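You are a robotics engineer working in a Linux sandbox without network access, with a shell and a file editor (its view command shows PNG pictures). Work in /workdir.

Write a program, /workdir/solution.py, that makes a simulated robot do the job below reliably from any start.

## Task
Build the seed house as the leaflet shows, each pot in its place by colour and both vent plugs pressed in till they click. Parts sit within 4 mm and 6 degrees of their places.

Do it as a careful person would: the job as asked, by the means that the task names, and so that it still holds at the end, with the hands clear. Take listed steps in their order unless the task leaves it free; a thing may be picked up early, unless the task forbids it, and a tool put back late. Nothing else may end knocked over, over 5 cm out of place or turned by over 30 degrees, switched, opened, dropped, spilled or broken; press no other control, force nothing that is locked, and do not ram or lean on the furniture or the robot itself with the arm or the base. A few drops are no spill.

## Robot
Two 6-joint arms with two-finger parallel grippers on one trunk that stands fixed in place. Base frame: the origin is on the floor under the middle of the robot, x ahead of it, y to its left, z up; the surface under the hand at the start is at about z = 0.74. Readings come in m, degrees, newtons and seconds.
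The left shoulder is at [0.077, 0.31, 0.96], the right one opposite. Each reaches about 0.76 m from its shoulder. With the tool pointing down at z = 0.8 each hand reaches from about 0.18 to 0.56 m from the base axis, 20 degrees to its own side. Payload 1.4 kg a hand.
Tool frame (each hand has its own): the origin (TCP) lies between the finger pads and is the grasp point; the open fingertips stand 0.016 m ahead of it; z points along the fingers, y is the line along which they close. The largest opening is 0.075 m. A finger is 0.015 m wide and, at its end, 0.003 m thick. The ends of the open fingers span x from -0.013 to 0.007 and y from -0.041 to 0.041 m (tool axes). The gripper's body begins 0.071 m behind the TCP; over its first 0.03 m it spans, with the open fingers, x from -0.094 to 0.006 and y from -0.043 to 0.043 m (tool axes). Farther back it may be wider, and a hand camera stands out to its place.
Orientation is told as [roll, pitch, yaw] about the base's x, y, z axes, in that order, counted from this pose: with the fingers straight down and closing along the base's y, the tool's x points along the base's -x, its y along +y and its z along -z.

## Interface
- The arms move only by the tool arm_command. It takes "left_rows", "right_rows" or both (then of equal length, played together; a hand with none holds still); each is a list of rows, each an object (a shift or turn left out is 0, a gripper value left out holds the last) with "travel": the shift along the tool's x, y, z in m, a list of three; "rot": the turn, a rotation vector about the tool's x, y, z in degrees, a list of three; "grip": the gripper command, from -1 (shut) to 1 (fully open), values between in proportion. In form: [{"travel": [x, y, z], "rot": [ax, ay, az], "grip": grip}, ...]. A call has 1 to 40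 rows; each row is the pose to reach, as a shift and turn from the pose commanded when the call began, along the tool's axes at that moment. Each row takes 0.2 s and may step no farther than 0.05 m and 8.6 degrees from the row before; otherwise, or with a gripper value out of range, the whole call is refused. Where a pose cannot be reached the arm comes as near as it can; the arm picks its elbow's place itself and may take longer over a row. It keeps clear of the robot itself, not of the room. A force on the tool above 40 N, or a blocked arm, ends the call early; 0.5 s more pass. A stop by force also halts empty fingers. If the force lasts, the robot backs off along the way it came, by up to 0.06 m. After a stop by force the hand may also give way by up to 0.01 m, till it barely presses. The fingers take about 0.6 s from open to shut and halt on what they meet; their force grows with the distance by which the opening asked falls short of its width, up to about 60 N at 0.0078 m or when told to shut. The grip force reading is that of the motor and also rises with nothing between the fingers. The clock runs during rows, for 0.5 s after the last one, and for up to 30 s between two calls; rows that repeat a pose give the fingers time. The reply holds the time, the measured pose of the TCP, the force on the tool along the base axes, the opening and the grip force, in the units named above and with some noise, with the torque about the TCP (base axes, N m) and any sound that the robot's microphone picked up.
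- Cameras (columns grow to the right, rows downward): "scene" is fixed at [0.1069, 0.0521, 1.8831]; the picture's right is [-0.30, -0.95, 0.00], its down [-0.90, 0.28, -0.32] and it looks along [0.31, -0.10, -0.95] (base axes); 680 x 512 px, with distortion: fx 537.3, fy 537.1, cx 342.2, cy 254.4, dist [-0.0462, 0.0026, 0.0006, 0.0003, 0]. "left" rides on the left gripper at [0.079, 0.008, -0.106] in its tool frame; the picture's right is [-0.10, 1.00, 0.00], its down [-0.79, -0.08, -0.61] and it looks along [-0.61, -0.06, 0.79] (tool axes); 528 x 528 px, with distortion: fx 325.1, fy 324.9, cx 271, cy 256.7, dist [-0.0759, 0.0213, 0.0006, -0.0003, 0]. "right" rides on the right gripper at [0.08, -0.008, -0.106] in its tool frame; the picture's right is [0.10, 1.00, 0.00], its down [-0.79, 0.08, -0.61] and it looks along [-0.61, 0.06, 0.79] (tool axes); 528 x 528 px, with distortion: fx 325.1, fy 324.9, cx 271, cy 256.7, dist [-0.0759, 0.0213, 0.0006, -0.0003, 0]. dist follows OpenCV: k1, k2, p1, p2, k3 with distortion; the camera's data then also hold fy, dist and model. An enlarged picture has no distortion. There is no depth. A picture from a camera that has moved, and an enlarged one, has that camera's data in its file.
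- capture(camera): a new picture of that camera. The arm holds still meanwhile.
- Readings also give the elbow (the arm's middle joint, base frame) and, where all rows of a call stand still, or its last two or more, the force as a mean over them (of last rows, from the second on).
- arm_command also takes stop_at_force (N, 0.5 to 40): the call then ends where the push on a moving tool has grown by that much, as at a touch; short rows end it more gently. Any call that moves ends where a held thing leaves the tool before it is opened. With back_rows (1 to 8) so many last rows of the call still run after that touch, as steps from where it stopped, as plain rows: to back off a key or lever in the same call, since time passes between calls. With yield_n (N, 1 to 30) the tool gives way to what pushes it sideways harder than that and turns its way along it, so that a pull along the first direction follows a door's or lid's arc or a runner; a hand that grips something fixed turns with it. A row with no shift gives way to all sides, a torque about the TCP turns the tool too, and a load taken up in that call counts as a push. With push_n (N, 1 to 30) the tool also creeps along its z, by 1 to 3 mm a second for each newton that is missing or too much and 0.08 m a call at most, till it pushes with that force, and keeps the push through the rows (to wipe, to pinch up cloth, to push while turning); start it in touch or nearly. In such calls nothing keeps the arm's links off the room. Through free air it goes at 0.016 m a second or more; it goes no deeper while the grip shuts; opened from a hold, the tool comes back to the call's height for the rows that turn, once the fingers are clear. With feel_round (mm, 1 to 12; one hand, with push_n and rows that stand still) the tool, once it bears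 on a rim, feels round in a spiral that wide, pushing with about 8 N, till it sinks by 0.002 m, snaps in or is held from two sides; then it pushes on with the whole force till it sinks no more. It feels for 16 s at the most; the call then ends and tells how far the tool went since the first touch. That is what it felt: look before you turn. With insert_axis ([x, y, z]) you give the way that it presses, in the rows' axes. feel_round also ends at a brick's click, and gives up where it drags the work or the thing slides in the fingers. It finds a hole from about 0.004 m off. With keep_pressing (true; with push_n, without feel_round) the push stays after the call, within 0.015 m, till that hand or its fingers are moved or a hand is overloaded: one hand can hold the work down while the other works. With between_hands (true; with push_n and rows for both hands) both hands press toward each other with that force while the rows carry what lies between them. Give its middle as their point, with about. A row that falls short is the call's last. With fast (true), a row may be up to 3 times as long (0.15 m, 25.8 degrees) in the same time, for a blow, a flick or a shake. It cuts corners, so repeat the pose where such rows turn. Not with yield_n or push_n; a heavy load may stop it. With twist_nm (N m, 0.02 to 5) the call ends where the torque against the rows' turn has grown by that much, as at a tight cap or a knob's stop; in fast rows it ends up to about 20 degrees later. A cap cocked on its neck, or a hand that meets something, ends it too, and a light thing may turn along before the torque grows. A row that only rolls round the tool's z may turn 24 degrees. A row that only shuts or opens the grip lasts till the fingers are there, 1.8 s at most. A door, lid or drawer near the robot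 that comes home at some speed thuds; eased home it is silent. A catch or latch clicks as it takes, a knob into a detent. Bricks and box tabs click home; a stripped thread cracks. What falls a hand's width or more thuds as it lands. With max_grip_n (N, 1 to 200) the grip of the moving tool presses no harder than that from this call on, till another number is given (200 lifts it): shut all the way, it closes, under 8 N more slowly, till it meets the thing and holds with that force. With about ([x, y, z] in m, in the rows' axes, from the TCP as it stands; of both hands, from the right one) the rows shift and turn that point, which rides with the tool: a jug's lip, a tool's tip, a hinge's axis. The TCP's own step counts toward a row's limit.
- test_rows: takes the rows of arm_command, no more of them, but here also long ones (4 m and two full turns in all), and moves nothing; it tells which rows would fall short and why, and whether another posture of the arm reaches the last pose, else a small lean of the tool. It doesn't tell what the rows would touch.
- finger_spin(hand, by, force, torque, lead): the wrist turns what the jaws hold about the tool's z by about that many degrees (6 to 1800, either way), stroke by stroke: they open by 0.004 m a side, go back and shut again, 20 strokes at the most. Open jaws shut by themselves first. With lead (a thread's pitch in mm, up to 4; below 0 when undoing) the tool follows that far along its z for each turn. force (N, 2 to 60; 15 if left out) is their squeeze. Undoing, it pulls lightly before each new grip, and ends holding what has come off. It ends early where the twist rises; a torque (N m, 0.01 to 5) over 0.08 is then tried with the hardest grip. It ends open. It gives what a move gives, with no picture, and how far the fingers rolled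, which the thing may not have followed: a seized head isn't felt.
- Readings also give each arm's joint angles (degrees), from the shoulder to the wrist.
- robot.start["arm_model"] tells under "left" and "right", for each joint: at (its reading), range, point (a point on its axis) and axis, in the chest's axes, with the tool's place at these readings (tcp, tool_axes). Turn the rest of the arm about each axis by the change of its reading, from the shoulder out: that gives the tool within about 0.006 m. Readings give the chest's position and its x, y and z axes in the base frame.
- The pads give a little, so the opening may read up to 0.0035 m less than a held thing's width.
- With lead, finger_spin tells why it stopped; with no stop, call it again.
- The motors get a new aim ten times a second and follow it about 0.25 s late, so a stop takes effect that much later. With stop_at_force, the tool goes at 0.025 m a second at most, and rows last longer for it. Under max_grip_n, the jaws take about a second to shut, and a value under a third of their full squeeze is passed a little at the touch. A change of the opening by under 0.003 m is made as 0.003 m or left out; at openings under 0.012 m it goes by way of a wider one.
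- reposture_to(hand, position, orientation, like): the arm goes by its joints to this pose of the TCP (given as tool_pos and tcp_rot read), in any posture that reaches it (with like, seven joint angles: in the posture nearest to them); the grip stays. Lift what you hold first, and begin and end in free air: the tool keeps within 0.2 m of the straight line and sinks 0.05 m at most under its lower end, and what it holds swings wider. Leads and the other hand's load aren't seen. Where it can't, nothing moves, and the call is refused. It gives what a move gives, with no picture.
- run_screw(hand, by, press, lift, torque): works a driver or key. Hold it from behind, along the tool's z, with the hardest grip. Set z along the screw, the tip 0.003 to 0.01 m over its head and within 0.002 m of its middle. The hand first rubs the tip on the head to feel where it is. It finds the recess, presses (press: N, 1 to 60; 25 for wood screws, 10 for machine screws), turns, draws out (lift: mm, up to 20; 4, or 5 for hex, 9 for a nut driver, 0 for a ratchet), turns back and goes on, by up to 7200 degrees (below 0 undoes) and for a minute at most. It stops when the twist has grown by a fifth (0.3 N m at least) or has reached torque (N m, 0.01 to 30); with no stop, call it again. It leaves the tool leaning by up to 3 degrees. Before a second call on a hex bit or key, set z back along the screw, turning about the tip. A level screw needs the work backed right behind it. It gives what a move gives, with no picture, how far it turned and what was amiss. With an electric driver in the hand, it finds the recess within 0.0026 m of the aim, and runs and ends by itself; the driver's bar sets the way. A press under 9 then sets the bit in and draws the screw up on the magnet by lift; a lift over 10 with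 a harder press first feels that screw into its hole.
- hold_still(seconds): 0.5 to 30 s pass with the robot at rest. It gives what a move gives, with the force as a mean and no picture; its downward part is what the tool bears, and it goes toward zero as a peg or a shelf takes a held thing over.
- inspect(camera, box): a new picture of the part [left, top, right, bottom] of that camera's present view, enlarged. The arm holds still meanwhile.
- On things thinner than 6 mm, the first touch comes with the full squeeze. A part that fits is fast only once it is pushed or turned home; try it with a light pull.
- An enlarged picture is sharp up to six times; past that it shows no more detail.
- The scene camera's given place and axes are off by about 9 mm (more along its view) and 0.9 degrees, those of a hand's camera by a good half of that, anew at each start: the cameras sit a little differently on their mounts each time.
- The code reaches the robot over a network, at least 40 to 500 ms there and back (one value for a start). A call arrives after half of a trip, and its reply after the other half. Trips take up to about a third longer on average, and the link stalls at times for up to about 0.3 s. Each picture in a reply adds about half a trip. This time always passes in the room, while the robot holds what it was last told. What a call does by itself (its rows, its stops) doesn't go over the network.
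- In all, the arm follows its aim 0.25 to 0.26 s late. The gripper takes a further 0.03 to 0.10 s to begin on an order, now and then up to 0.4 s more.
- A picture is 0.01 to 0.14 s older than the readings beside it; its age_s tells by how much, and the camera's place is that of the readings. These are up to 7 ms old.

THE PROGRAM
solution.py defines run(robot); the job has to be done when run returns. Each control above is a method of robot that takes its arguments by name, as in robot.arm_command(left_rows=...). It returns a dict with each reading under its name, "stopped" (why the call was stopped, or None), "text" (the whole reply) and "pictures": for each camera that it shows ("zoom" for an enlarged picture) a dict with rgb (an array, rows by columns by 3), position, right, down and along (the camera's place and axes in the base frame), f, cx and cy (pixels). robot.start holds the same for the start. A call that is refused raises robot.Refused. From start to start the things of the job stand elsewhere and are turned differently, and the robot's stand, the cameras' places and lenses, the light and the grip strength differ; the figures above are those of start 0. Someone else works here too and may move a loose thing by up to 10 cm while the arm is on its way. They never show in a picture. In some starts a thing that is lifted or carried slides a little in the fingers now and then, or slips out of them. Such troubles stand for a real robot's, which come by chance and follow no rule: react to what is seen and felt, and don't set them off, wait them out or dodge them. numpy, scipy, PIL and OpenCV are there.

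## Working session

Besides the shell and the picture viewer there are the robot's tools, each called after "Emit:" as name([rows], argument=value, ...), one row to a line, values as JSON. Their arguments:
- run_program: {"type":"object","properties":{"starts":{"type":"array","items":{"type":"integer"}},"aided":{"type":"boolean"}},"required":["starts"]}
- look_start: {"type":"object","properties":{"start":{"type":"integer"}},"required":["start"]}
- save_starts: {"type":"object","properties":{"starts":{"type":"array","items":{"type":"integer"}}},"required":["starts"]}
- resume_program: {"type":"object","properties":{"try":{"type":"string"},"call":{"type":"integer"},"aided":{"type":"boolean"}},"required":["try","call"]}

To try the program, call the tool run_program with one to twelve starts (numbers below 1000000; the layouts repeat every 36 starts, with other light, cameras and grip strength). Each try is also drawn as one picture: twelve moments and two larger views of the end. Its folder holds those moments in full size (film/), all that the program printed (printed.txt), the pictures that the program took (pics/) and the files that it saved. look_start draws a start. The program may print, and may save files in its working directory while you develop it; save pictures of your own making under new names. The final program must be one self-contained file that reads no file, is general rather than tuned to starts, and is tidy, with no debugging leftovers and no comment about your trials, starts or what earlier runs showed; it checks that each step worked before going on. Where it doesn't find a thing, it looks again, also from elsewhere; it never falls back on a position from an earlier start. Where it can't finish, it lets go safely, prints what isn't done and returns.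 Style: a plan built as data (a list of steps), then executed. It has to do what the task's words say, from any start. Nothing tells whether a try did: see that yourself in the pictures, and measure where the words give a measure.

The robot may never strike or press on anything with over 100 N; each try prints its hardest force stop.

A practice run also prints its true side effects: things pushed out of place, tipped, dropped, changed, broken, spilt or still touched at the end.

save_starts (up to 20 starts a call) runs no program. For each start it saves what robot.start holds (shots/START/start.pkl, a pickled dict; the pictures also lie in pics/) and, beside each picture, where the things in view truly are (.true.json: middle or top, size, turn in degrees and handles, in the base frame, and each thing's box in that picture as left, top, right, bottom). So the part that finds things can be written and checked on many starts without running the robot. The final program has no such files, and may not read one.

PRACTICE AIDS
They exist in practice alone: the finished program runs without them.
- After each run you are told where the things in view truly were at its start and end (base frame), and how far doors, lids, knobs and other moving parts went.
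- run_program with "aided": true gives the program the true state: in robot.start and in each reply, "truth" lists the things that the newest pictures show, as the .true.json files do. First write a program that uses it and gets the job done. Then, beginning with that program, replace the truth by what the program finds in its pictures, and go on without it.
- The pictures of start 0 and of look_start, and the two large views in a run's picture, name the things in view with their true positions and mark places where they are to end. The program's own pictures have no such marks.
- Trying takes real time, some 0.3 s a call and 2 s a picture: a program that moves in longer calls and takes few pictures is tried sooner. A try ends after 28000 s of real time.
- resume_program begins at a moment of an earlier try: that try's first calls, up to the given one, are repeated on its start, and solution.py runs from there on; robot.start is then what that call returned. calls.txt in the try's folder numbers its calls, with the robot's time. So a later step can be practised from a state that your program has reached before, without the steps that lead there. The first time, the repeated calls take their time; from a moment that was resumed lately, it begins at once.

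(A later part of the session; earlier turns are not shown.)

```bash
cd /workdir; cat src/i_choices.py src/j_plan.py
```

```text
# ---------------------------------------------------------------- choosing hands, grips and places

def risk(spare, scale, slack):
    """A cost that is 1 with nothing to spare, fades with more, soars in the slack, then bars."""
    cost = np.exp(-np.maximum(spare, 0) / scale) - 6 * np.minimum(spare, 0) / slack
    return np.where(spare < -slack, np.inf, cost)


def joint_risk(arm, joints):
    spare = np.minimum(joints - arm.errors[:6] - JOINT_LOW, JOINT_HIGH - joints + arm.errors[:6])
    return risk(spare.min(0) - 3, 4, 1.5).sum(-1) + 0.03 * norm(joints[0, ..., 4:] / [60, 90]) ** 2


def reach(arm, kind, poses, grips, inserting):
    """By turn and grip, joint angles to and from a part in these poses, and their risk."""
    tools = kind.alike(poses[..., None, :, :])[..., None, :, :] @ grips
    lift = kind.depth + 0.02 if inserting else LIFT
    joints = arm.joints_for(np.array([tools, backed(tools), raised(tools, lift)]))
    cost = joint_risk(arm, joints)
    if inserting:  # a nearly stretched arm is too clumsy for it
        cost += risk(joints[2, ..., 2] - (42 if kind in PANES else 28), 4, 8)
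    return joints, cost


def obstruction(world, thing, pose, eyes):
    """The share of a thing's height that pots and posts hide from each of these eyes."""
    height = thing.kind.blocks[0].size[2]
    points = apply(pose, lattice([0], [0], np.linspace(0.3, 1, 4) * height))
    rays = points + np.linspace(0.1, 0.7, 9)[:, None, None, None] * (eyes[:, None] - points)
    return np.any([other.distance(rays) < 0.002 for other in world.resting([thing])
                   if other.kind in (POT, POST)], (0, 1)).mean(-1)


def mistrust(arm, tools):
    """A cost for tool poses like those in which this arm has had trouble."""
    strides = [stride(setback, tools) for setback in arm.setbacks]
    return sum(0.6 * np.exp(-(far / 0.1) ** 4 - (angle / 25) ** 2) for far, angle in strides)


def access(world, arm, thing, pose, grips, inserting=False):
    """The risk, by turn and grip, of having the hand at a thing that is in this pose."""
    joints, cost = reach(arm, thing.kind, pose, grips, inserting)
    usable = np.isfinite(cost)
    at, before, above = joints[:, usable]
    gaps = [world.gaps(arm, station, thing.kind.opening, but=[thing])
            for station in (at, (at + before) / 2, before, above)]
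    cost[usable] += risk(np.min(gaps, 0) - 0.0015, 0.003, 0.003).sum(0)
    if usable.any():
        cost[usable] += mistrust(arm, arm.tool_at(at))
        if not inserting:
            eyes = (arm.tool_at(before) @ arm.mount)[:, :3, 3]
            cost[usable] += 0.8 * obstruction(world, thing, pose, eyes) ** 2
    return cost


def awkwardness(grips):
    """A cost for grips that lean, lie off the middle or run across."""
    return (0.15 * (tilt(grips @ DOWN) / 45) ** 2 + 2 * norm(grips[:, :2, 3])
            + 0.4 * np.abs(grips[:, 0, 1]))


def rough_risks(world, kind, poses, inserting):
    """By arm, pose and grip, the risk to the joints alone at the best turn."""
    return np.array([np.concatenate([reach(arm, kind, chunk, kind.grips, inserting)[1].min(-2)
                                     for chunk in np.array_split(poses, len(poses) // 50 + 1)])
                     for arm in world.arms.values()])


def rough_transfers(kind, taking, placing):
    """The least risk, over arms and grips, from each place of taking to each of placing."""
    return np.array([(start[:, None] + placing + awkwardness(kind.grips)).min((0, 2))
                     for start in taking.swapaxes(0, 1)])


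def cheapest_matching(costs):
    """The least sum over all ways to give each column a row of its own."""
    rows, columns = costs.shape[:2]
    return np.min([sum(costs[row, column] for column, row in enumerate(chosen))
                   for chosen in itertools.permutations(range(rows), columns)], 0)


@dataclass
class Transfer:
    cost: float
    arm: Arm
    thing: Thing
    grip: np.ndarray
    goal: np.ndarray


def transfers(world, things, goals, inserting):
    """The best way to take each thing to each goal, as rows of things."""
    kind, options = things[0].kind, []
    grips = kind.alike(np.eye(4))[:, None] @ kind.grips
    for arm in world.arms.values():
        taking = [(thing, access(world, arm, thing, thing.pose, kind.grips)) for thing in things]
        placing = [(goal, access(world, arm, things[0], goal, kind.grips, inserting).min(0))
                   for goal in goals]
        options.append([])
        for (thing, start), (goal, end) in itertools.product(taking, placing):
            costs = start + end + awkwardness(kind.grips)
            grip = grips[np.unravel_index(np.argmin(costs), costs.shape)]
            options[-1].append(Transfer(costs.min(), arm, thing, grip, goal))
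    best = [min(both, key=lambda option: option.cost) for both in zip(*options)]
    return np.array(best).reshape(len(things), len(goals))


def best_turn(world, arm, goal, inserting):
    """Of the poses in which the load would look as in the goal, the one the arm does best."""
    costs = access(world, arm, arm.load, goal, inverse(arm.in_hand)[None], inserting)[:, 0]
    return costs.min(), arm.load.kind.alike(goal)[np.argmin(costs)]


def free_spots(world, thing, keep_off=()):
    """Poses on the bare table, well away from other things and from these poses of the base."""
    (near, right), (far, left) = world.table
    points = lattice(np.arange(near + 0.02, far - 0.02, 0.025),
                     np.arange(right + 0.02, left - 0.02, 0.025), [TABLE + 0.02])
    others = world.resting([thing]) + [Thing(BASE, pose) for pose in keep_off]
    room = np.min([other.distance(points) for other in others], 0)
    room -= max(thing.kind.blocks[0].size[:2]) / 2
    return standing(*points[room > 0.025, :2].T), np.exp((0.025 - room[room > 0.025]) / 0.015)


def detour(world, thing, seat, keep_off=()):
    """The best transfer to a spot on the table from which the thing can be taken to the seat."""
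    kind = thing.kind
    spots, costs = free_spots(world, thing, keep_off)
    there = rough_risks(world, kind, spots, False)
    costs += rough_transfers(kind, rough_risks(world, kind, thing.pose[None], False), there)[0]
    placing = np.array([access(world, arm, thing, seat, kind.grips, True).min(0, keepdims=True)
                        for arm in world.arms.values()])
    onward = rough_transfers(kind, there, placing)[:, 0]
    order = np.argsort(costs + onward)[:8]
    options = transfers(world, [thing], spots[order], False)[0] if len(order) else []
    for option, index in zip(options, order):
        option.cost += onward[index]
    return min(options, key=lambda option: option.cost, default=Transfer(np.inf, *[None] * 4))


def next_transfer(world, things, seats):
    """Which thing to take to which seat first, so that the others can follow."""
    kind = things[0].kind
    options = transfers(world, things, seats, True)
    taking = rough_risks(world, kind, np.array([thing.pose for thing in things]), False)
    later = rough_transfers(kind, taking, rough_risks(world, kind, np.array(seats), True))
    ranks = [option.cost - 0.5 * norm(option.goal[:3, 3] - option.arm.root)
             + cheapest_matching(np.delete(np.delete(np.minimum(later, 5), row, 0), column, 1))
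             for (row, column), option in np.ndenumerate(options)]
    return options.flat[np.argmin(ranks)]


def base_paths(start, goal):
    """Paths of poses to the goal, turning either way, early or late, straight or in a bow."""
    share = np.linspace(0, 1, 10)
    paces = [share, share ** 3, 1 - (1 - share) ** 3]
    (x, y), (ahead, aside) = start[:2, 3], (goal - start)[:2, 3]
    turning = (heading(goal) - heading(start)) % 180
    return np.array([standing(x + ahead * x_pace, y + aside * y_pace + bow * np.sin(np.pi * share),
                              heading(start) + angle * yaw_pace)
                     for bow in (0, 0.03, 0.06)
                     for angle in (turning, turning - 180) if abs(angle) < 125
                     for x_pace, y_pace, yaw_pace in itertools.product(paces, repeat=3)])


def in_the_way(world, paths):
    """For each small loose thing, which of the base's paths come too near it."""
    return {thing: BASE.blocks[0].distance(apply(inverse(paths), thing.pose[:3, 3])).min(-1) < 0.036
            for thing in world.things if thing.kind.round and not thing.built_in}


def rough_site_costs(world, sites, jobs):
    """For each pose of the base, roughly the risk of taking these jobs' parts to their seats."""
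    total = np.zeros(len(sites))
    for kind, places in reversed(jobs):
        live = np.flatnonzero(np.isfinite(total))
        taking = np.array([[access(world, arm, thing, thing.pose, kind.grips).min(0)
                            for thing in world.all(kind)] for arm in world.arms.values()])
        costs = [rough_transfers(kind, taking, rough_risks(world, kind, sites[live] @ place, True))
                 for place in places]
        total[live] += cheapest_matching(np.stack(costs, 1))
    return total


def site_cost(world, site, jobs):
    """The same for one pose, with the growing house in the hands' way."""
    world, total = world.with_only(world.things + [Thing(BASE, site)]), 0.0
    for kind, places in jobs:
        options = transfers(world, world.all(kind), site @ places, True)
        total += cheapest_matching(np.array([[option.cost for option in row] for row in options]))
        world.things = world.resting(world.all(kind))
        world.things += [Thing(kind, site @ place) for place in places]
    return total


def base_gaps(things, poses, height=0.02):
    """By thing and pose of the base, the distance from the thing to the base's rim."""
    rim = apply(poses, frame_points(*BASE_SIZE[:2], height, 0.02))
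    return np.array([thing.distance(rim).min(-1) for thing in things])


def choose_slide(world, goal, fixed):
    """The cost and the arm, grip and path of the best way to slide the base to this pose."""
    paths = base_paths(world.base.pose, goal)
    gaps = base_gaps(fixed, paths)
    wanted = np.minimum(gaps[..., :1] + 0.002 * np.arange(paths.shape[1]) - 0.002, 0.012)
    paths = paths[(gaps > wanted).all((0, 2))]
    costs = (0.2 * sum(in_the_way(world, paths).values())
             + stride(paths[:, :-1], paths[:, 1:])[0].sum(1)
             + np.ptp(np.unwrap(heading(paths), period=360), 1) / 500)
    grips = (BASE.alike(np.eye(4))[:, None] @ BASE.grips).reshape(-1, 4, 4)
    loose = [thing for thing in world.things if thing not in fixed]
    best = np.inf, None
    for index, arm in itertools.product(np.argsort(costs)[:4], world.arms.values()):
        tools = paths[index][:, None] @ grips
        joints = arm.joints_for(np.concatenate([tools, backed(tools[[0, -1]])]))
        risks = costs[index] + 0.5 * (joint_risk(arm, joints) + awkwardness(grips))
        for grip in np.argsort(risks)[:6]:
            if (risks[grip] < best[0]
                    and world.gaps(arm, joints[:, grip], BASE.opening, but=loose).min() > 0.01):
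                best = risks[grip], (arm, grips[grip], paths[index])
    return best


def choose_site(world, jobs):
    """How the base had best be slid: an arm, its grip and a path, or None to leave it."""
    fixed = [thing for thing in world.resting([world.base]) if not thing.kind.round]
    sites = standing(*lattice(np.arange(0.26, 0.53, 0.015), np.arange(-0.16, 0.23, 0.02),
                              np.arange(0, 180, 10)).T)
    sites = np.concatenate([[world.base.pose], sites])
    edge = world.table[0][0]
    overhang = np.maximum(edge - apply(sites, rectangle(*BASE_SIZE[:2]))[..., 0].min(1), 0)
    usable = (overhang < 0.55 * (sites[:, 0, 3] - edge)) & (base_gaps(fixed, sites).min(0) > 0.012)
    usable[0] = True
    sites, overhang = sites[usable], overhang[usable]
    crowding = np.exp(-base_gaps(fixed, sites, 0.09) / 0.015).T @ [
        0.3 if thing.kind in MARKS else 3 for thing in fixed]
    nuisance = 40 * overhang + crowding
    cleared = world.with_only(fixed)
    costs = rough_site_costs(cleared, sites, jobs) + nuisance
    best, checked = (site_cost(cleared, sites[0], jobs) + nuisance[0], None), 0
    for index in np.argsort(costs)[:150]:
        if costs[index] + 0.5 < best[0] and (checked < 5 or best[0] > costs[index] + 2):
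            cost, slide = choose_slide(world, sites[index], fixed)
            if costs[index] + 0.4 + cost < best[0]:
                cost += site_cost(cleared, sites[index], jobs) + nuisance[index] + 0.4
                best, checked = min(best, (cost, slide), key=lambda option: option[0]), checked + 1
    return best[1]


# ---------------------------------------------------------------- the plan

def carry(world, transfer, inserting):
    """Takes the thing of a transfer to its goal, which is a seat or a spot on the table."""
    if not np.isfinite(transfer.cost):
        raise Trouble('no hand can take the part to its place')
    take(world, transfer.arm, transfer.thing, transfer.grip)
    cost, goal = best_turn(world, transfer.arm, transfer.goal, inserting)
    if not np.isfinite(cost):
        raise Trouble(f'the {transfer.thing} lies badly in the fingers')
    (insert if inserting else set_down)(world, transfer.arm, goal)


def put_back(world, arm):
    """Frees a hand: a pane goes back into its rack, another part onto the bare table."""
    thing = arm.load
    if thing.kind is BASE:
        let_go(arm)
        raise thing.missing()
    spot = arm.taken_from
    if thing.kind not in PANES:
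        spots, costs = free_spots(world, thing)
        costs += reach(arm, thing.kind, spots, inverse(arm.in_hand)[None], False)[1].min((1, 2))
        ways = [best_turn(world, arm, spots[index], False) for index in np.argsort(costs)[:8]]
        cost, best = min(ways, key=lambda way: way[0], default=(np.inf, None))
        spot = best if np.isfinite(cost) else spot
    set_down(world, arm, spot)


def place_base(world):
    """Slides the base to where the hands can build on it, after clearing its way."""
    jobs = [(step.kind, [place for _, place in step.places]) for step in PLAN
            if step.places and not step.kind.round]
    if arm := world.loaded_arm():
        put_back(world, arm)
    for _ in range(3):
        site = choose_site(world, jobs)
        if site is None:
            break
        arm, grip, path = site
        for thing, blocking in in_the_way(world, path).items():
            if blocking:
                seat = raised(path[-1], 0.05 if thing.kind is POT else 0.13)
                carry(world, detour(world, thing, seat, path), False)
        slide_base(world, arm, grip, path)
    world.site = world.base.pose


def open_seats(world, kind, places):
    seats = [(colour, host_of(world, kind).pose @ place) for colour, place in places]
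    return [(colour, seat) for colour, seat in seats if not any(
        thing.built_in and stride(thing.pose, seat)[0] < 0.015 for thing in world.all(kind))]


def finish_load(world, arm, colour, seats):
    """Sets a part that is still in hand after a trouble into one of the seats, or puts it back."""
    cost, seat = min((best_turn(world, arm, seat, True) for seat in seats), key=lambda way: way[0])
    if arm.load.colour == colour and cost < (np.inf if arm.load.kind in (*PANES, ROOF) else 1.5):
        insert(world, arm, seat)
    else:
        put_back(world, arm)


def move_part(world, kind, colour, seats):
    """Takes a part to one of the seats or, if no hand does that well, to a handier spot first."""
    things = [thing for thing in world.all(kind) if thing.colour == colour and not thing.built_in]
    direct = next_transfer(world, things, seats)
    if direct.cost > 1.5 and kind not in PANES:
        aside = min((detour(world, thing, seats[0]) for thing in things), key=lambda way: way.cost)
        if aside.cost + 1 < direct.cost:
            return carry(world, aside, False)
    return carry(world, direct, True)


def fit_parts(world, kind, places):
    """Fills these places with parts of a kind; an empty base that was moved is set anew first."""
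    if not world.progress() and stride(world.site, world.base.pose)[0] > 0.015:
        place_base(world)
    for _ in range(4 * len(places) + 2):
        seats = open_seats(world, kind, places)
        if not seats:
            return
        colour = seats[0][0]
        seats = [seat for wanted, seat in seats if wanted == colour]
        if arm := world.loaded_arm():
            finish_load(world, arm, colour, seats)
        else:
            move_part(world, kind, colour, seats)
    raise Trouble(f'no {kind.name} gets to its place')


def press_plugs(world):
    pushes = np.array([shift(z=0.025) @ turn('y', -lean) @ DOWN @ shift(-0.001, 0, -0.0155)
                       for lean in range(10, 41, 5)])
    for plug in world.all(PLUG):
        if not plug.clicked:
            costs = {arm: access(world, arm, plug, plug.pose, pushes) + 2 * awkwardness(pushes)
                     for arm in world.arms.values()}
            arm = min(costs, key=lambda arm: costs[arm].min())
            if not np.isfinite(costs[arm].min()):
                raise Trouble('no hand reaches the plug')
            turned, push = np.unravel_index(np.argmin(costs[arm]), costs[arm].shape)
            press(world, arm, plug, PLUG.alike(plug.pose)[turned] @ pushes[push])


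def stand_clear(world):
    for arm in world.arms.values():
        world.park(arm)


@dataclass
class Step:
    text: str
    action: callable
    kind: Kind = None
    places: list = ()  # of a colour and a pose on the base or, for a plug, on the roof

    def carry_out(self, world):
        if self.places:
            self.action(world, self.kind, self.places)
        else:
            self.action(world)


def places_at(spots, height, yaw=0, colours=itertools.repeat('')):
    return [(colour, standing(x, y, yaw, height)) for colour, (x, y) in zip(colours, spots)]


PLAN = [
    Step('learn how the cameras sit', wake),
    Step('find the base', find_base),
    Step("learn the arms' errors", learn_errors),
    Step('find the parts', find_parts),
    Step("find the base's front", read_label),
    Step('set the base within reach', place_base),
    Step('set the back row of pots', fit_parts, POT,
         places_at(POT_HOLES[:3], 0.010, colours=('blue', 'orange', 'yellow'))),
    Step('set the front row of pots', fit_parts, POT,
         places_at(POT_HOLES[3:], 0.010, colours=('yellow', 'blue', 'orange'))),
    Step('stand the posts in their sockets', fit_parts, POST, places_at(SOCKETS, 0.0057)),
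    Step('slide the long panes in', fit_parts, LONG_PANE,
         places_at([(0, -0.075), (0, 0.075)], 0.028)),
    Step('slide the short panes in', fit_parts, SHORT_PANE,
         places_at([(-0.105, 0), (0.105, 0)], 0.028, yaw=90)),
    Step('put the roof on', fit_parts, ROOF, places_at([(0, 0)], 0.1227)),
    Step('set the plugs in the vents', fit_parts, PLUG, places_at(VENTS, 0.0062)),
    Step('press the plugs till they click', press_plugs),
    Step('take the hands away', stand_clear)]


def recover(world):
    """Opens fingers that have lost their load and looks for all that has gone missing."""
    for arm in world.arms.values():
        arm.note(world.robot.hold_still(seconds=0.5))
        arm.setbacks.append(arm.tool)
        if arm.load is not None and not arm.holds():
            arm.load.lost = True
            let_go(arm)
    for thing in [thing for thing in world.things if thing.lost]:
        find_again(world, thing)


def attempt(world, step):
    """Carries out a step, recovering from troubles as long as it gets on; tells whether it did."""
    stalls = []
    while stalls.count(world.progress()) < 8:
        try:
            if stalls:
                recover(world)
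            step.carry_out(world)
            return True
        except Exception as trouble:  # of any kind, so that no part is left in a hand
            stalls.append(world.progress())
            print(f'{step.text}: {trouble}')
    return False


def give_up(world):
        if arm := world.loaded_arm():
            put_back(world, arm)
        stand_clear(world)


def run(robot):
    world = World(robot)
    for index, step in enumerate(PLAN):
        if not attempt(world, step):
            give_up(world)
            print('Not done:', '; '.join(step.text for step in PLAN[index:]))
            return
    print('The seed house is built.')
```

```bash
cd /workdir; cat src/[a-y]_*.py > solution.py; awk 'length>100' solution.py | wc -l; python3 -c "import ast,sys; ast.parse(open('solution.py').read())"; grep -nE "open\(|pickle|trace|debug|truth|start ?[0-9]|print\(" solution.py; wc -l solution.py; md5sum solution.py; cp solution.py dev/solution_v12.py; cp -r src src_v12
```

```text
0
354:    """Balls (middle, radius) that trace the fingers, the gripper's body and the camera."""
2376:            print(f'{step.text}: {trouble}')
2393:            print('Not done:', '; '.join(step.text for step in PLAN[index:]))
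2395:    print('The seed house is built.')
2395 solution.py
6576d0c6e21002b86e917c895b9232ce  solution.py
```

Emit:
run_program(starts=[201,202,203,204,205,206,207,208,209,210,211,212])

```text
start 201: the program ran to its end; ended at 963 s after 611 calls; force stops 0; side effects: none; picture: runs/063_start201/film.png
truly, at the start (base frame, m): seed house base middle [0.282, 0.041, 0.754], turned 11.0 degrees; seedling pot middle [0.208, 0.237, 0.763], turned -67.0 degrees; seedling pot middle [0.49, 0.105, 0.763], turned -16.0 degrees; seedling pot middle [0.226, 0.396, 0.763], turned 138.0 degrees; seedling pot middle [0.366, 0.313, 0.763], turned 74.0 degrees; seedling pot middle [0.258, 0.317, 0.763], turned 112.0 degrees; seedling pot middle [0.402, 0.227, 0.763], turned 156.0 degrees; corner post middle [0.454, -0.348, 0.808], turned -73.0 degrees; corner post middle [0.503, -0.333, 0.808], turned -73.0 degrees; corner post middle [0.404, -0.363, 0.808], turned -73.0 degrees; corner post middle [0.354, -0.378, 0.808], turned -73.0 degrees; long pane middle [0.389, -0.232, 0.796], turned -2.0 degrees; long pane middle [0.39, -0.196, 0.796], turned -2.0 degrees; short pane middle [0.391, -0.16, 0.796], turned -2.0 degrees; short pane middle [0.392, -0.124, 0.796], turned -2.0 degrees; seed house roof middle [0.464, 0.503, 0.758], turned -45.0 degrees
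truly, at the end (base frame, m): seed house base middle [0.341, 0.074, 0.754], turned 82.0 degrees; seedling pot middle [0.37, 0.07, 0.773], turned -44.0 degrees; seedling pot middle [0.38, 0.134, 0.773], turned 112.0 degrees; seedling pot middle [0.362, 0.007, 0.773], turned 115.0 degrees; seedling pot middle [0.317, 0.143, 0.773], turned -8.0 degrees; seedling pot middle [0.298, 0.016, 0.773], turned 1.0 degrees; seedling pot middle [0.308, 0.08, 0.773], turned 150.0 degrees; corner post middle [0.251, -0.022, 0.809], turned -8.0 degrees; corner post middle [0.399, -0.041, 0.808], turned -97.0 degrees; corner post middle [0.28, 0.188, 0.808], turned -8.0 degrees; corner post middle [0.429, 0.167, 0.808], turned -9.0 degrees; long pane middle [0.413, 0.064, 0.818], turned 82.0 degrees; long pane middle [0.265, 0.083, 0.818], turned 82.0 degrees; short pane middle [0.391, -0.159, 0.796], turned -2.0 degrees; short pane middle [0.392, -0.125, 0.796], turned -2.0 degrees; seed house roof middle [0.464, 0.503, 0.758], turned -45.0 degrees
slide the long panes in: the right arm fell short: out of reach
slide the long panes in: the right arm fell short: out of reach
slide the long panes in: list index out of range
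slide the long panes in: list index out of range
slide the long panes in: list index out of range
slide the long panes in: list index out of range
slide the long panes in: list index out of range
slide the long panes in: list index out of range
slide the long panes in: list index out of range
slide the long panes in: list index out of range
Not done: slide the long panes in; slide the short panes in; put the roof on; set the plugs in the vents; press the plugs till they click; take the hands away

start 202: the program ran to its end; ended at 1195 s after 851 calls; force stops 0; side effects: none; picture: runs/063_start202/film.png
truly, at the start (base frame, m): seed house base middle [0.464, 0.088, 0.754], turned -176.0 degrees; seedling pot middle [0.274, 0.198, 0.763], turned -107.0 degrees; seedling pot middle [0.505, 0.237, 0.763], turned -90.0 degrees; seedling pot middle [0.277, 0.355, 0.763], turned -30.0 degrees; seedling pot middle [0.469, 0.36, 0.763], turned 25.0 degrees; seedling pot middle [0.38, 0.38, 0.763], turned 105.0 degrees; seedling pot middle [0.346, 0.289, 0.763], turned 177.0 degrees; corner post middle [0.496, -0.301, 0.808], turned -99.0 degrees; corner post middle [0.547, -0.309, 0.808], turned -99.0 degrees; corner post middle [0.444, -0.293, 0.808], turned -99.0 degrees; corner post middle [0.393, -0.285, 0.808], turned -99.0 degrees; long pane middle [0.442, -0.2, 0.796], turned -1.0 degrees; long pane middle [0.443, -0.164, 0.796], turned -1.0 degrees; short pane middle [0.443, -0.128, 0.796], turned -1.0 degrees; short pane middle [0.444, -0.092, 0.796], turned -1.0 degrees; seed house roof middle [0.532, 0.571, 0.758], turned 135.0 degrees
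truly, at the end (base frame, m): seed house base middle [0.387, 0.066, 0.754], turned -149.0 degrees; seedling pot middle [0.37, 0.094, 0.773], turned -165.0 degrees; seedling pot middle [0.316, 0.062, 0.773], turned -179.0 degrees; seedling pot middle [0.424, 0.126, 0.773], turned -120.0 degrees; seedling pot middle [0.347, 0.006, 0.773], turned 25.0 degrees; seedling pot middle [0.457, 0.072, 0.773], turned 105.0 degrees; seedling pot middle [0.402, 0.038, 0.773], turned -168.0 degrees; corner post middle [0.335, -0.053, 0.808], turned -59.0 degrees; corner post middle [0.258, 0.076, 0.808], turned -59.0 degrees; corner post middle [0.516, 0.055, 0.808], turned -59.0 degrees; long pane middle [0.425, 0.001, 0.818], turned 31.0 degrees; short pane middle [0.296, 0.012, 0.818], turned 121.0 degrees; short pane middle [0.477, 0.12, 0.818], turned -59.0 degrees; seed house roof middle [0.386, 0.065, 0.881], turned 31.0 degrees; vent plug middle [0.445, 0.1, 0.882], turned 88.0 degrees; vent plug middle [0.328, 0.03, 0.882], turned -173.0 degrees
stand the posts in their sockets: the post does not go in
The seed house is built.

start 203: the program ran to its end; ended at 1077 s after 664 calls; force stops 0; side effects: none; picture: runs/063_start203/film.png
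truly, at the start (base frame, m): seed house base middle [0.503, -0.015, 0.754], turned -90.0 degrees; seedling pot middle [0.354, 0.0, 0.763], turned -35.0 degrees; seedling pot middle [0.559, 0.182, 0.763], turned -22.0 degrees; seedling pot middle [0.336, 0.23, 0.763], turned -150.0 degrees; seedling pot middle [0.518, 0.29, 0.763], turned 61.0 degrees; seedling pot middle [0.441, 0.293, 0.763], turned 74.0 degrees; seedling pot middle [0.412, 0.19, 0.763], turned 1.0 degrees; corner post middle [0.494, -0.383, 0.808], turned -82.0 degrees; corner post middle [0.546, -0.376, 0.808], turned -82.0 degrees; corner post middle [0.443, -0.391, 0.808], turned -82.0 degrees; corner post middle [0.391, -0.398, 0.808], turned -82.0 degrees; long pane middle [0.534, -0.292, 0.796], turned -3.0 degrees; long pane middle [0.536, -0.256, 0.796], turned -3.0 degrees; short pane middle [0.538, -0.22, 0.796], turned -3.0 degrees; short pane middle [0.54, -0.184, 0.796], turned -3.0 degrees; seed house roof middle [0.496, 0.501, 0.758], turned 44.0 degrees
truly, at the end (base frame, m): seed house base middle [0.365, -0.041, 0.754], turned -88.0 degrees; seedling pot middle [0.333, -0.043, 0.773], turned -107.0 degrees; seedling pot middle [0.336, -0.105, 0.773], turned -141.0 degrees; seedling pot middle [0.33, 0.022, 0.773], turned -148.0 degrees; seedling pot middle [0.399, -0.103, 0.773], turned 3.0 degrees; seedling pot middle [0.394, 0.025, 0.773], turned 61.0 degrees; seedling pot middle [0.398, -0.04, 0.773], turned -42.0 degrees; corner post middle [0.445, -0.144, 0.808], turned -88.0 degrees; corner post middle [0.295, -0.149, 0.808], turned -88.0 degrees; corner post middle [0.287, 0.061, 0.808], turned 2.0 degrees; corner post middle [0.437, 0.066, 0.808], turned -88.0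 degrees; long pane middle [0.44, -0.039, 0.818], turned 92.0 degrees; long pane middle [0.291, -0.044, 0.818], turned 92.0 degrees; short pane middle [0.37, -0.146, 0.818], turned 2.0 degrees; short pane middle [0.361, 0.063, 0.818], turned 2.0 degrees; seed house roof middle [0.366, -0.042, 0.881], turned -88.0 degrees
The seed house is built.

start 204: the program ran to its end; ended at 940 s after 532 calls; force stops 0; side effects: none; picture: runs/063_start204/film.png
truly, at the start (base frame, m): seed house base middle [0.501, 0.153, 0.754], turned 92.0 degrees; seedling pot middle [0.238, 0.216, 0.763], turned -20.0 degrees; seedling pot middle [0.341, 0.233, 0.763], turned -63.0 degrees; seedling pot middle [0.242, 0.443, 0.763], turned -129.0 degrees; seedling pot middle [0.438, 0.35, 0.763], turned 53.0 degrees; seedling pot middle [0.323, 0.404, 0.763], turned 100.0 degrees; seedling pot middle [0.327, 0.321, 0.763], turned 177.0 degrees; corner post middle [0.325, -0.247, 0.808], turned -91.0 degrees; corner post middle [0.377, -0.247, 0.808], turned -91.0 degrees; corner post middle [0.273, -0.246, 0.808], turned -91.0 degrees; corner post middle [0.221, -0.245, 0.808], turned -91.0 degrees; long pane middle [0.319, -0.148, 0.796], turned -1.0 degrees; long pane middle [0.32, -0.112, 0.796], turned -1.0 degrees; short pane middle [0.321, -0.076, 0.796], turned -1.0 degrees; short pane middle [0.321, -0.04, 0.796], turned -1.0 degrees; seed house roof middle [0.371, 0.638, 0.758], turned -86.0 degrees
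truly, at the end (base frame, m): seed house base middle [0.382, 0.137, 0.754], turned 90.0 degrees; seedling pot middle [0.348, 0.138, 0.773], turned -123.0 degrees; seedling pot middle [0.348, 0.201, 0.773], turned -37.0 degrees; seedling pot middle [0.348, 0.074, 0.773], turned 40.0 degrees; corner post middle [0.456, 0.032, 0.808], turned 180.0 degrees; corner post middle [0.305, 0.032, 0.808], turned 0.0 degrees; corner post middle [0.457, 0.242, 0.808], turned 0.0 degrees; corner post middle [0.306, 0.242, 0.808], turned -90.0 degrees; long pane middle [0.456, 0.138, 0.818], turned -90.0 degrees; long pane middle [0.306, 0.137, 0.818], turned -90.0 degrees; short pane middle [0.381, 0.032, 0.818], turned 0.0 degrees; short pane middle [0.382, 0.243, 0.818], turned 0.0 degrees; seed house roof middle [0.38, 0.138, 0.881], turned 90.0 degrees; vent plug middle [0.381, 0.206, 0.882], turned -152.0 degrees; vent plug middle [0.38, 0.07, 0.882], turned 174.0 degrees; post holder middle [0.298, -0.245, 0.753], turned -91.0 degrees
The seed house is built.

start 205: the program ran to its end; ended at 995 s after 557 calls; force stops 0; side effects: none; picture: runs/063_start205/film.png
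truly, at the start (base frame, m): seed house base middle [0.37, 0.107, 0.754], turned -179.0 degrees; seedling pot middle [0.276, 0.383, 0.763], turned 105.0 degrees; seedling pot middle [0.388, 0.275, 0.763], turned -26.0 degrees; seedling pot middle [0.195, 0.287, 0.763], turned -175.0 degrees; seedling pot middle [0.436, 0.356, 0.763], turned 31.0 degrees; seedling pot middle [0.358, 0.4, 0.763], turned 75.0 degrees; seedling pot middle [0.28, 0.252, 0.763], turned 173.0 degrees; corner post middle [0.439, -0.263, 0.808], turned -74.0 degrees; corner post middle [0.489, -0.249, 0.808], turned -74.0 degrees; corner post middle [0.389, -0.277, 0.808], turned -74.0 degrees; corner post middle [0.339, -0.291, 0.808], turned -74.0 degrees; long pane middle [0.478, -0.167, 0.796], turned 3.0 degrees; long pane middle [0.476, -0.131, 0.796], turned 3.0 degrees; short pane middle [0.474, -0.095, 0.796], turned 3.0 degrees; short pane middle [0.472, -0.059, 0.796], turned 3.0 degrees; seed house roof middle [0.373, 0.595, 0.758], turned -147.0 degrees
truly, at the end (base frame, m): seed house base middle [0.37, 0.107, 0.754], turned -179.0 degrees; seedling pot middle [0.369, 0.139, 0.773], turned -60.0 degrees; seedling pot middle [0.37, 0.075, 0.773], turned -40.0 degrees; seedling pot middle [0.432, 0.14, 0.773], turned -98.0 degrees; seedling pot middle [0.306, 0.074, 0.773], turned 2.0 degrees; seedling pot middle [0.304, 0.137, 0.773], turned -111.0 degrees; corner post middle [0.267, 0.029, 0.808], turned 1.0 degrees; corner post middle [0.264, 0.179, 0.808], turned 1.0 degrees; long pane middle [0.372, 0.031, 0.818], turned 1.0 degrees; long pane middle [0.369, 0.181, 0.818], turned 1.0 degrees; short pane middle [0.266, 0.103, 0.818], turned 91.0 degrees; short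 pane middle [0.475, 0.109, 0.818], turned -89.0 degrees; seed house roof middle [0.37, 0.107, 0.881], turned -179.0 degrees; vent plug middle [0.302, 0.105, 0.882], turned -173.0 degrees; vent plug middle [0.438, 0.108, 0.882], turned 84.0 degrees; post holder middle [0.413, -0.268, 0.753], turned -75.0 degrees
set the plugs in the vents: the plug is not where it was
The seed house is built.

start 206: the program ran to its end; ended at 1135 s after 676 calls; force stops 0; side effects: none; picture: runs/063_start206/film.png
truly, at the start (base frame, m): seed house base middle [0.47, 0.042, 0.754], turned -95.0 degrees; seedling pot middle [0.262, 0.052, 0.763], turned -179.0 degrees; seedling pot middle [0.473, 0.228, 0.763], turned -37.0 degrees; seedling pot middle [0.279, 0.297, 0.763], turned -129.0 degrees; seedling pot middle [0.462, 0.316, 0.763], turned -144.0 degrees; seedling pot middle [0.282, 0.182, 0.763], turned 85.0 degrees; seedling pot middle [0.387, 0.263, 0.763], turned 164.0 degrees; corner post middle [0.388, -0.353, 0.808], turned -104.0 degrees; corner post middle [0.438, -0.366, 0.808], turned -104.0 degrees; corner post middle [0.337, -0.34, 0.808], turned -104.0 degrees; corner post middle [0.287, -0.327, 0.808], turned -104.0 degrees; long pane middle [0.412, -0.243, 0.796], turned -9.0 degrees; long pane middle [0.418, -0.208, 0.796], turned -9.0 degrees; short pane middle [0.423, -0.172, 0.796], turned -9.0 degrees; short pane middle [0.429, -0.137, 0.796], turned -9.0 degrees; seed house roof middle [0.437, 0.471, 0.758], turned 5.0 degrees
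truly, at the end (base frame, m): seed house base middle [0.334, 0.039, 0.754], turned -89.0 degrees; seedling pot middle [0.364, 0.103, 0.773], turned 151.0 degrees; seedling pot middle [0.304, -0.025, 0.773], turned -110.0 degrees; seedling pot middle [0.367, -0.024, 0.773], turned 98.0 degrees; seedling pot middle [0.301, 0.103, 0.773], turned 142.0 degrees; seedling pot middle [0.303, 0.039, 0.773], turned -19.0 degrees; seedling pot middle [0.366, 0.04, 0.773], turned 165.0 degrees; corner post middle [0.413, -0.065, 0.808], turned -89.0 degrees; corner post middle [0.262, -0.068, 0.808], turned 1.0 degrees; corner post middle [0.408, 0.146, 0.808], turned 1.0 degrees; corner post middle [0.258, 0.142, 0.808], turned 1.0 degrees; long pane middle [0.41, 0.039, 0.818], turned 91.0 degrees; short pane middle [0.338, -0.067, 0.818], turned 1.0 degrees; short pane middle [0.333, 0.144, 0.818], turned 1.0 degrees; seed house roof middle [0.334, 0.039, 0.881], turned -89.0 degrees; vent plug middle [0.336, -0.029, 0.882], turned -146.0 degrees
set the back row of pots: the orange pot is not where it was
The seed house is built.

start 207: the program ran to its end; ended at 1367 s after 688 calls; force stops 0; side effects: none; picture: runs/063_start207/film.png
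truly, at the start (base frame, m): seed house base middle [0.548, -0.061, 0.754], turned -92.0 degrees; seedling pot middle [0.359, -0.028, 0.763], turned -21.0 degrees; seedling pot middle [0.474, 0.151, 0.763], turned -50.0 degrees; seedling pot middle [0.277, 0.079, 0.763], turned -54.0 degrees; seedling pot middle [0.551, 0.203, 0.763], turned 179.0 degrees; seedling pot middle [0.357, 0.165, 0.763], turned 76.0 degrees; seedling pot middle [0.386, 0.049, 0.763], turned -165.0 degrees; corner post middle [0.519, -0.471, 0.808], turned -113.0 degrees; corner post middle [0.566, -0.492, 0.808], turned -113.0 degrees; corner post middle [0.471, -0.451, 0.808], turned -113.0 degrees; corner post middle [0.423, -0.43, 0.808], turned -113.0 degrees; long pane middle [0.435, -0.353, 0.796], turned 1.0 degrees; long pane middle [0.435, -0.317, 0.796], turned 1.0 degrees; short pane middle [0.434, -0.281, 0.796], turned 1.0 degrees; short pane middle [0.433, -0.245, 0.796], turned 1.0 degrees; seed house roof middle [0.493, 0.434, 0.758], turned 178.0 degrees
truly, at the end (base frame, m): seed house base middle [0.336, -0.054, 0.754], turned -88.0 degrees; seedling pot middle [0.304, -0.056, 0.773], turned -95.0 degrees; seedling pot middle [0.367, -0.052, 0.773], turned -92.0 degrees; seedling pot middle [0.301, 0.009, 0.773], turned -23.0 degrees; seedling pot middle [0.37, -0.116, 0.773], turned 135.0 degrees; seedling pot middle [0.365, 0.012, 0.773], turned 62.0 degrees; seedling pot middle [0.307, -0.118, 0.773], turned 77.0 degrees; corner post middle [0.415, -0.156, 0.808], turned -88.0 degrees; corner post middle [0.265, -0.161, 0.808], turned 3.0 degrees; corner post middle [0.257, 0.048, 0.808], turned 2.0 degrees; corner post middle [0.408, 0.054, 0.809], turned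 -88.0 degrees; long pane middle [0.438, -0.391, 0.796], turned 3.0 degrees; long pane middle [0.411, -0.051, 0.818], turned 92.0 degrees; short pane middle [0.291, -0.07, 0.797], turned 91.0 degrees; short pane middle [0.333, 0.051, 0.818], turned 2.0 degrees; seed house roof middle [0.493, 0.434, 0.758], turned 178.0 degrees
set the base within reach: the right arm fell short: stopped in row 9 (right hand): the held thing left the tool; the commanded pose is now the measured one
slide the short panes in: the short pane is not where it was
slide the short panes in: the short pane is not where it was
slide the short panes in: the short pane is not to be found
slide the short panes in: the fingers have missed the short pane
slide the short panes in: the short pane is not where it was
slide the short panes in: the short pane is not where it was
slide the short panes in: the short pane is not where it was
slide the short panes in: the short pane is not where it was
Not done: slide the short panes in; put the roof on; set the plugs in the vents; press the plugs till they click; take the hands away

start 208: the program ran to its end; ended at 981 s after 570 calls; force stops 0; side effects: none; picture: runs/063_start208/film.png
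truly, at the start (base frame, m): seed house base middle [0.501, 0.047, 0.754], turned -98.0 degrees; seedling pot middle [0.309, 0.218, 0.763], turned 128.0 degrees; seedling pot middle [0.476, 0.237, 0.763], turned -72.0 degrees; seedling pot middle [0.301, 0.314, 0.763], turned 18.0 degrees; seedling pot middle [0.525, 0.319, 0.763], turned 35.0 degrees; seedling pot middle [0.386, 0.417, 0.763], turned 110.0 degrees; seedling pot middle [0.331, 0.123, 0.763], turned 172.0 degrees; corner post middle [0.432, -0.353, 0.808], turned -108.0 degrees; corner post middle [0.482, -0.369, 0.808], turned -108.0 degrees; corner post middle [0.383, -0.336, 0.808], turned -108.0 degrees; corner post middle [0.334, -0.32, 0.808], turned -108.0 degrees; long pane middle [0.42, -0.243, 0.796], turned -3.0 degrees; long pane middle [0.422, -0.207, 0.796], turned -3.0 degrees; short pane middle [0.424, -0.171, 0.796], turned -3.0 degrees; short pane middle [0.426, -0.135, 0.796], turned -3.0 degrees; seed house roof middle [0.565, 0.477, 0.758], turned -5.0 degrees
truly, at the end (base frame, m): seed house base middle [0.334, 0.04, 0.754], turned -89.0 degrees; seedling pot middle [0.302, 0.041, 0.773], turned 9.0 degrees; seedling pot middle [0.303, -0.023, 0.773], turned 169.0 degrees; seedling pot middle [0.301, 0.105, 0.773], turned 20.0 degrees; corner post middle [0.412, -0.064, 0.808], turned -89.0 degrees; corner post middle [0.262, -0.067, 0.808], turned 1.0 degrees; corner post middle [0.258, 0.144, 0.808], turned 1.0 degrees; corner post middle [0.408, 0.147, 0.808], turned 1.0 degrees; long pane middle [0.41, 0.041, 0.818], turned 91.0 degrees; long pane middle [0.26, 0.038, 0.818], turned 91.0 degrees; short pane middle [0.337, -0.065, 0.818], turned 1.0 degrees; short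 pane middle [0.333, 0.146, 0.818], turned 1.0 degrees; seed house roof middle [0.335, 0.039, 0.881], turned -89.0 degrees; vent plug middle [0.336, -0.029, 0.882], turned -141.0 degrees; vent plug middle [0.333, 0.107, 0.882], turned -161.0 degrees; post holder middle [0.406, -0.344, 0.753], turned -108.0 degrees
press the plugs till they click: the plug is not where it was
The seed house is built.

start 209: the program ran to its end; ended at 982 s after 563 calls; force stops 0; side effects: none; picture: runs/063_start209/film.png
truly, at the start (base frame, m): seed house base middle [0.388, 0.013, 0.754], turned -1.0 degrees; seedling pot middle [0.219, 0.148, 0.763], turned -88.0 degrees; seedling pot middle [0.481, 0.173, 0.763], turned -72.0 degrees; seedling pot middle [0.228, 0.219, 0.763], turned -47.0 degrees; seedling pot middle [0.465, 0.279, 0.763], turned 102.0 degrees; seedling pot middle [0.409, 0.185, 0.763], turned 103.0 degrees; seedling pot middle [0.305, 0.184, 0.763], turned 97.0 degrees; corner post middle [0.362, -0.324, 0.808], turned -90.0 degrees; corner post middle [0.414, -0.324, 0.808], turned -90.0 degrees; corner post middle [0.31, -0.324, 0.808], turned -90.0 degrees; corner post middle [0.258, -0.323, 0.808], turned -94.0 degrees; long pane middle [0.397, -0.237, 0.796], turned 6.0 degrees; long pane middle [0.394, -0.202, 0.796], turned 6.0 degrees; short pane middle [0.39, -0.166, 0.796], turned 6.0 degrees; short pane middle [0.387, -0.13, 0.796], turned 6.0 degrees; seed house roof middle [0.381, 0.458, 0.758], turned 81.0 degrees
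truly, at the end (base frame, m): seed house base middle [0.388, 0.013, 0.754], turned -1.0 degrees; seedling pot middle [0.388, 0.045, 0.773], turned 76.0 degrees; seedling pot middle [0.323, 0.047, 0.773], turned -73.0 degrees; seedling pot middle [0.451, 0.045, 0.773], turned -19.0 degrees; seedling pot middle [0.323, -0.016, 0.773], turned 86.0 degrees; seedling pot middle [0.45, -0.019, 0.773], turned 87.0 degrees; seedling pot middle [0.388, -0.018, 0.773], turned 110.0 degrees; corner post middle [0.282, -0.06, 0.808], turned -1.0 degrees; corner post middle [0.284, 0.091, 0.808], turned -1.0 degrees; corner post middle [0.492, -0.063, 0.808], turned -1.0 degrees; long pane middle [0.386, -0.062, 0.818], turned -1.0 degrees; short pane middle [0.492, 0.011, 0.818], turned 89.0 degrees; seed house roof middle [0.388, 0.013, 0.881], turned -1.0 degrees; vent plug middle [0.456, 0.012, 0.882], turned -160.0 degrees; vent plug middle [0.32, 0.015, 0.882], turned 163.0 degrees; post holder middle [0.336, -0.323, 0.753], turned -89.0 degrees
The seed house is built.

start 210: the program ran to its end; ended at 1365 s after 716 calls; force stops 0; side effects: none; picture: runs/063_start210/film.png
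truly, at the start (base frame, m): seed house base middle [0.421, -0.001, 0.754], turned -93.0 degrees; seedling pot middle [0.243, 0.11, 0.763], turned -132.0 degrees; seedling pot middle [0.426, 0.177, 0.763], turned -49.0 degrees; seedling pot middle [0.223, 0.26, 0.763], turned -150.0 degrees; seedling pot middle [0.416, 0.256, 0.763], turned 55.0 degrees; seedling pot middle [0.337, 0.27, 0.763], turned 92.0 degrees; seedling pot middle [0.322, 0.177, 0.763], turned 4.0 degrees; corner post middle [0.404, -0.386, 0.808], turned -90.0 degrees; corner post middle [0.456, -0.386, 0.808], turned -90.0 degrees; corner post middle [0.352, -0.385, 0.808], turned -90.0 degrees; corner post middle [0.3, -0.385, 0.808], turned -90.0 degrees; long pane middle [0.408, -0.295, 0.796], turned -7.0 degrees; long pane middle [0.413, -0.259, 0.796], turned -7.0 degrees; short pane middle [0.417, -0.224, 0.796], turned -7.0 degrees; short pane middle [0.422, -0.188, 0.796], turned -7.0 degrees; seed house roof middle [0.37, 0.416, 0.758], turned 8.0 degrees
truly, at the end (base frame, m): seed house base middle [0.365, -0.001, 0.754], turned -99.0 degrees; seedling pot middle [0.333, 0.005, 0.773], turned 144.0 degrees; seedling pot middle [0.396, -0.005, 0.773], turned -87.0 degrees; seedling pot middle [0.343, 0.068, 0.773], turned -98.0 degrees; seedling pot middle [0.386, -0.069, 0.773], turned -14.0 degrees; seedling pot middle [0.406, 0.057, 0.773], turned 68.0 degrees; seedling pot middle [0.324, -0.059, 0.773], turned -80.0 degrees; corner post middle [0.423, -0.117, 0.808], turned -99.0 degrees; corner post middle [0.275, -0.094, 0.808], turned -9.0 degrees; corner post middle [0.456, 0.091, 0.808], turned -9.0 degrees; corner post middle [0.308, 0.114, 0.808], turned -9.0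 degrees; long pane middle [0.44, -0.014, 0.818], turned 81.0 degrees; long pane middle [0.291, 0.01, 0.818], turned 81.0 degrees; short pane middle [0.349, -0.106, 0.818], turned -9.0 degrees; short pane middle [0.382, 0.102, 0.818], turned -8.0 degrees; seed house roof middle [0.366, -0.001, 0.881], turned -99.0 degrees
The seed house is built.

start 211: the program ran to its end; ended at 1018 s after 534 calls; force stops 0; side effects: none; picture: runs/063_start211/film.png
truly, at the start (base frame, m): seed house base middle [0.403, -0.061, 0.754], turned -179.0 degrees; seedling pot middle [0.213, -0.083, 0.763], turned -25.0 degrees; seedling pot middle [0.372, 0.117, 0.763], turned -26.0 degrees; seedling pot middle [0.222, 0.203, 0.763], turned -38.0 degrees; seedling pot middle [0.376, 0.214, 0.763], turned 30.0 degrees; seedling pot middle [0.297, 0.183, 0.763], turned 95.0 degrees; seedling pot middle [0.204, 0.101, 0.763], turned -26.0 degrees; corner post middle [0.308, -0.444, 0.808], turned -103.0 degrees; corner post middle [0.359, -0.456, 0.808], turned -103.0 degrees; corner post middle [0.257, -0.432, 0.808], turned -103.0 degrees; corner post middle [0.207, -0.42, 0.808], turned -103.0 degrees; long pane middle [0.476, -0.342, 0.796], turned -3.0 degrees; long pane middle [0.478, -0.306, 0.796], turned -3.0 degrees; short pane middle [0.48, -0.27, 0.796], turned -3.0 degrees; short pane middle [0.482, -0.234, 0.796], turned -3.0 degrees; seed house roof middle [0.351, 0.407, 0.758], turned -140.0 degrees
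truly, at the end (base frame, m): seed house base middle [0.403, -0.061, 0.754], turned -179.0 degrees; seedling pot middle [0.402, -0.031, 0.773], turned 67.0 degrees; seedling pot middle [0.403, -0.095, 0.773], turned -69.0 degrees; seedling pot middle [0.466, -0.027, 0.773], turned 68.0 degrees; seedling pot middle [0.467, -0.093, 0.773], turned 51.0 degrees; seedling pot middle [0.338, -0.033, 0.773], turned 125.0 degrees; corner post middle [0.506, 0.015, 0.808], turned 1.0 degrees; corner post middle [0.51, -0.135, 0.808], turned -89.0 degrees; corner post middle [0.296, 0.01, 0.808], turned 0.0 degrees; corner post middle [0.3, -0.14, 0.808], turned -89.0 degrees; long pane middle [0.401, 0.012, 0.818], turned 1.0 degrees; long pane middle [0.404, -0.137, 0.818], turned 1.0 degrees; short pane middle [0.508, -0.06, 0.818], turned 91.0 degrees; short pane middle [0.298, -0.065, 0.818], turned 92.0 degrees; seed house roof middle [0.403, -0.062, 0.881], turned -179.0 degrees; vent plug middle [0.471, -0.061, 0.882], turned 20.0 degrees
slide the short panes in: the base is not where it was
The seed house is built.

start 212: the program ran to its end; ended at 1163 s after 738 calls; force stops 0; side effects: none; picture: runs/063_start212/film.png
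truly, at the start (base frame, m): seed house base middle [0.46, 0.095, 0.754], turned -89.0 degrees; seedling pot middle [0.245, 0.235, 0.763], turned 30.0 degrees; seedling pot middle [0.49, 0.272, 0.763], turned -41.0 degrees; seedling pot middle [0.299, 0.361, 0.763], turned -156.0 degrees; seedling pot middle [0.47, 0.368, 0.763], turned 53.0 degrees; seedling pot middle [0.392, 0.35, 0.763], turned 94.0 degrees; seedling pot middle [0.362, 0.272, 0.763], turned 160.0 degrees; corner post middle [0.541, -0.294, 0.808], turned -104.0 degrees; corner post middle [0.592, -0.306, 0.808], turned -104.0 degrees; corner post middle [0.49, -0.281, 0.808], turned -104.0 degrees; corner post middle [0.44, -0.269, 0.808], turned -104.0 degrees; long pane middle [0.532, -0.187, 0.796], turned 17.0 degrees; long pane middle [0.522, -0.153, 0.796], turned 17.0 degrees; short pane middle [0.511, -0.118, 0.796], turned 17.0 degrees; short pane middle [0.501, -0.084, 0.796], turned 17.0 degrees; seed house roof middle [0.416, 0.56, 0.758], turned 142.0 degrees
truly, at the end (base frame, m): seed house base middle [0.317, -0.021, 0.754], turned -89.0 degrees; seedling pot middle [0.286, -0.021, 0.773], turned -29.0 degrees; seedling pot middle [0.286, -0.085, 0.773], turned -175.0 degrees; seedling pot middle [0.284, 0.043, 0.773], turned 176.0 degrees; seedling pot middle [0.35, -0.084, 0.773], turned -20.0 degrees; seedling pot middle [0.349, -0.02, 0.773], turned 57.0 degrees; corner post middle [0.395, -0.125, 0.808], turned -89.0 degrees; corner post middle [0.245, -0.128, 0.808], turned -89.0 degrees; corner post middle [0.241, 0.082, 0.808], turned 1.0 degrees; corner post middle [0.391, 0.085, 0.808], turned 1.0 degrees; long pane middle [0.393, -0.019, 0.818], turned 91.0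 degrees; long pane middle [0.243, -0.023, 0.818], turned 91.0 degrees; short pane middle [0.317, 0.083, 0.818], turned 1.0 degrees; short pane middle [0.321, -0.127, 0.818], turned 1.0 degrees; seed house roof middle [0.318, -0.021, 0.881], turned 91.0 degrees; vent plug middle [0.318, -0.089, 0.882], turned -70.0 degrees
slide the short panes in: the short pane does not go in
The seed house is built.
```

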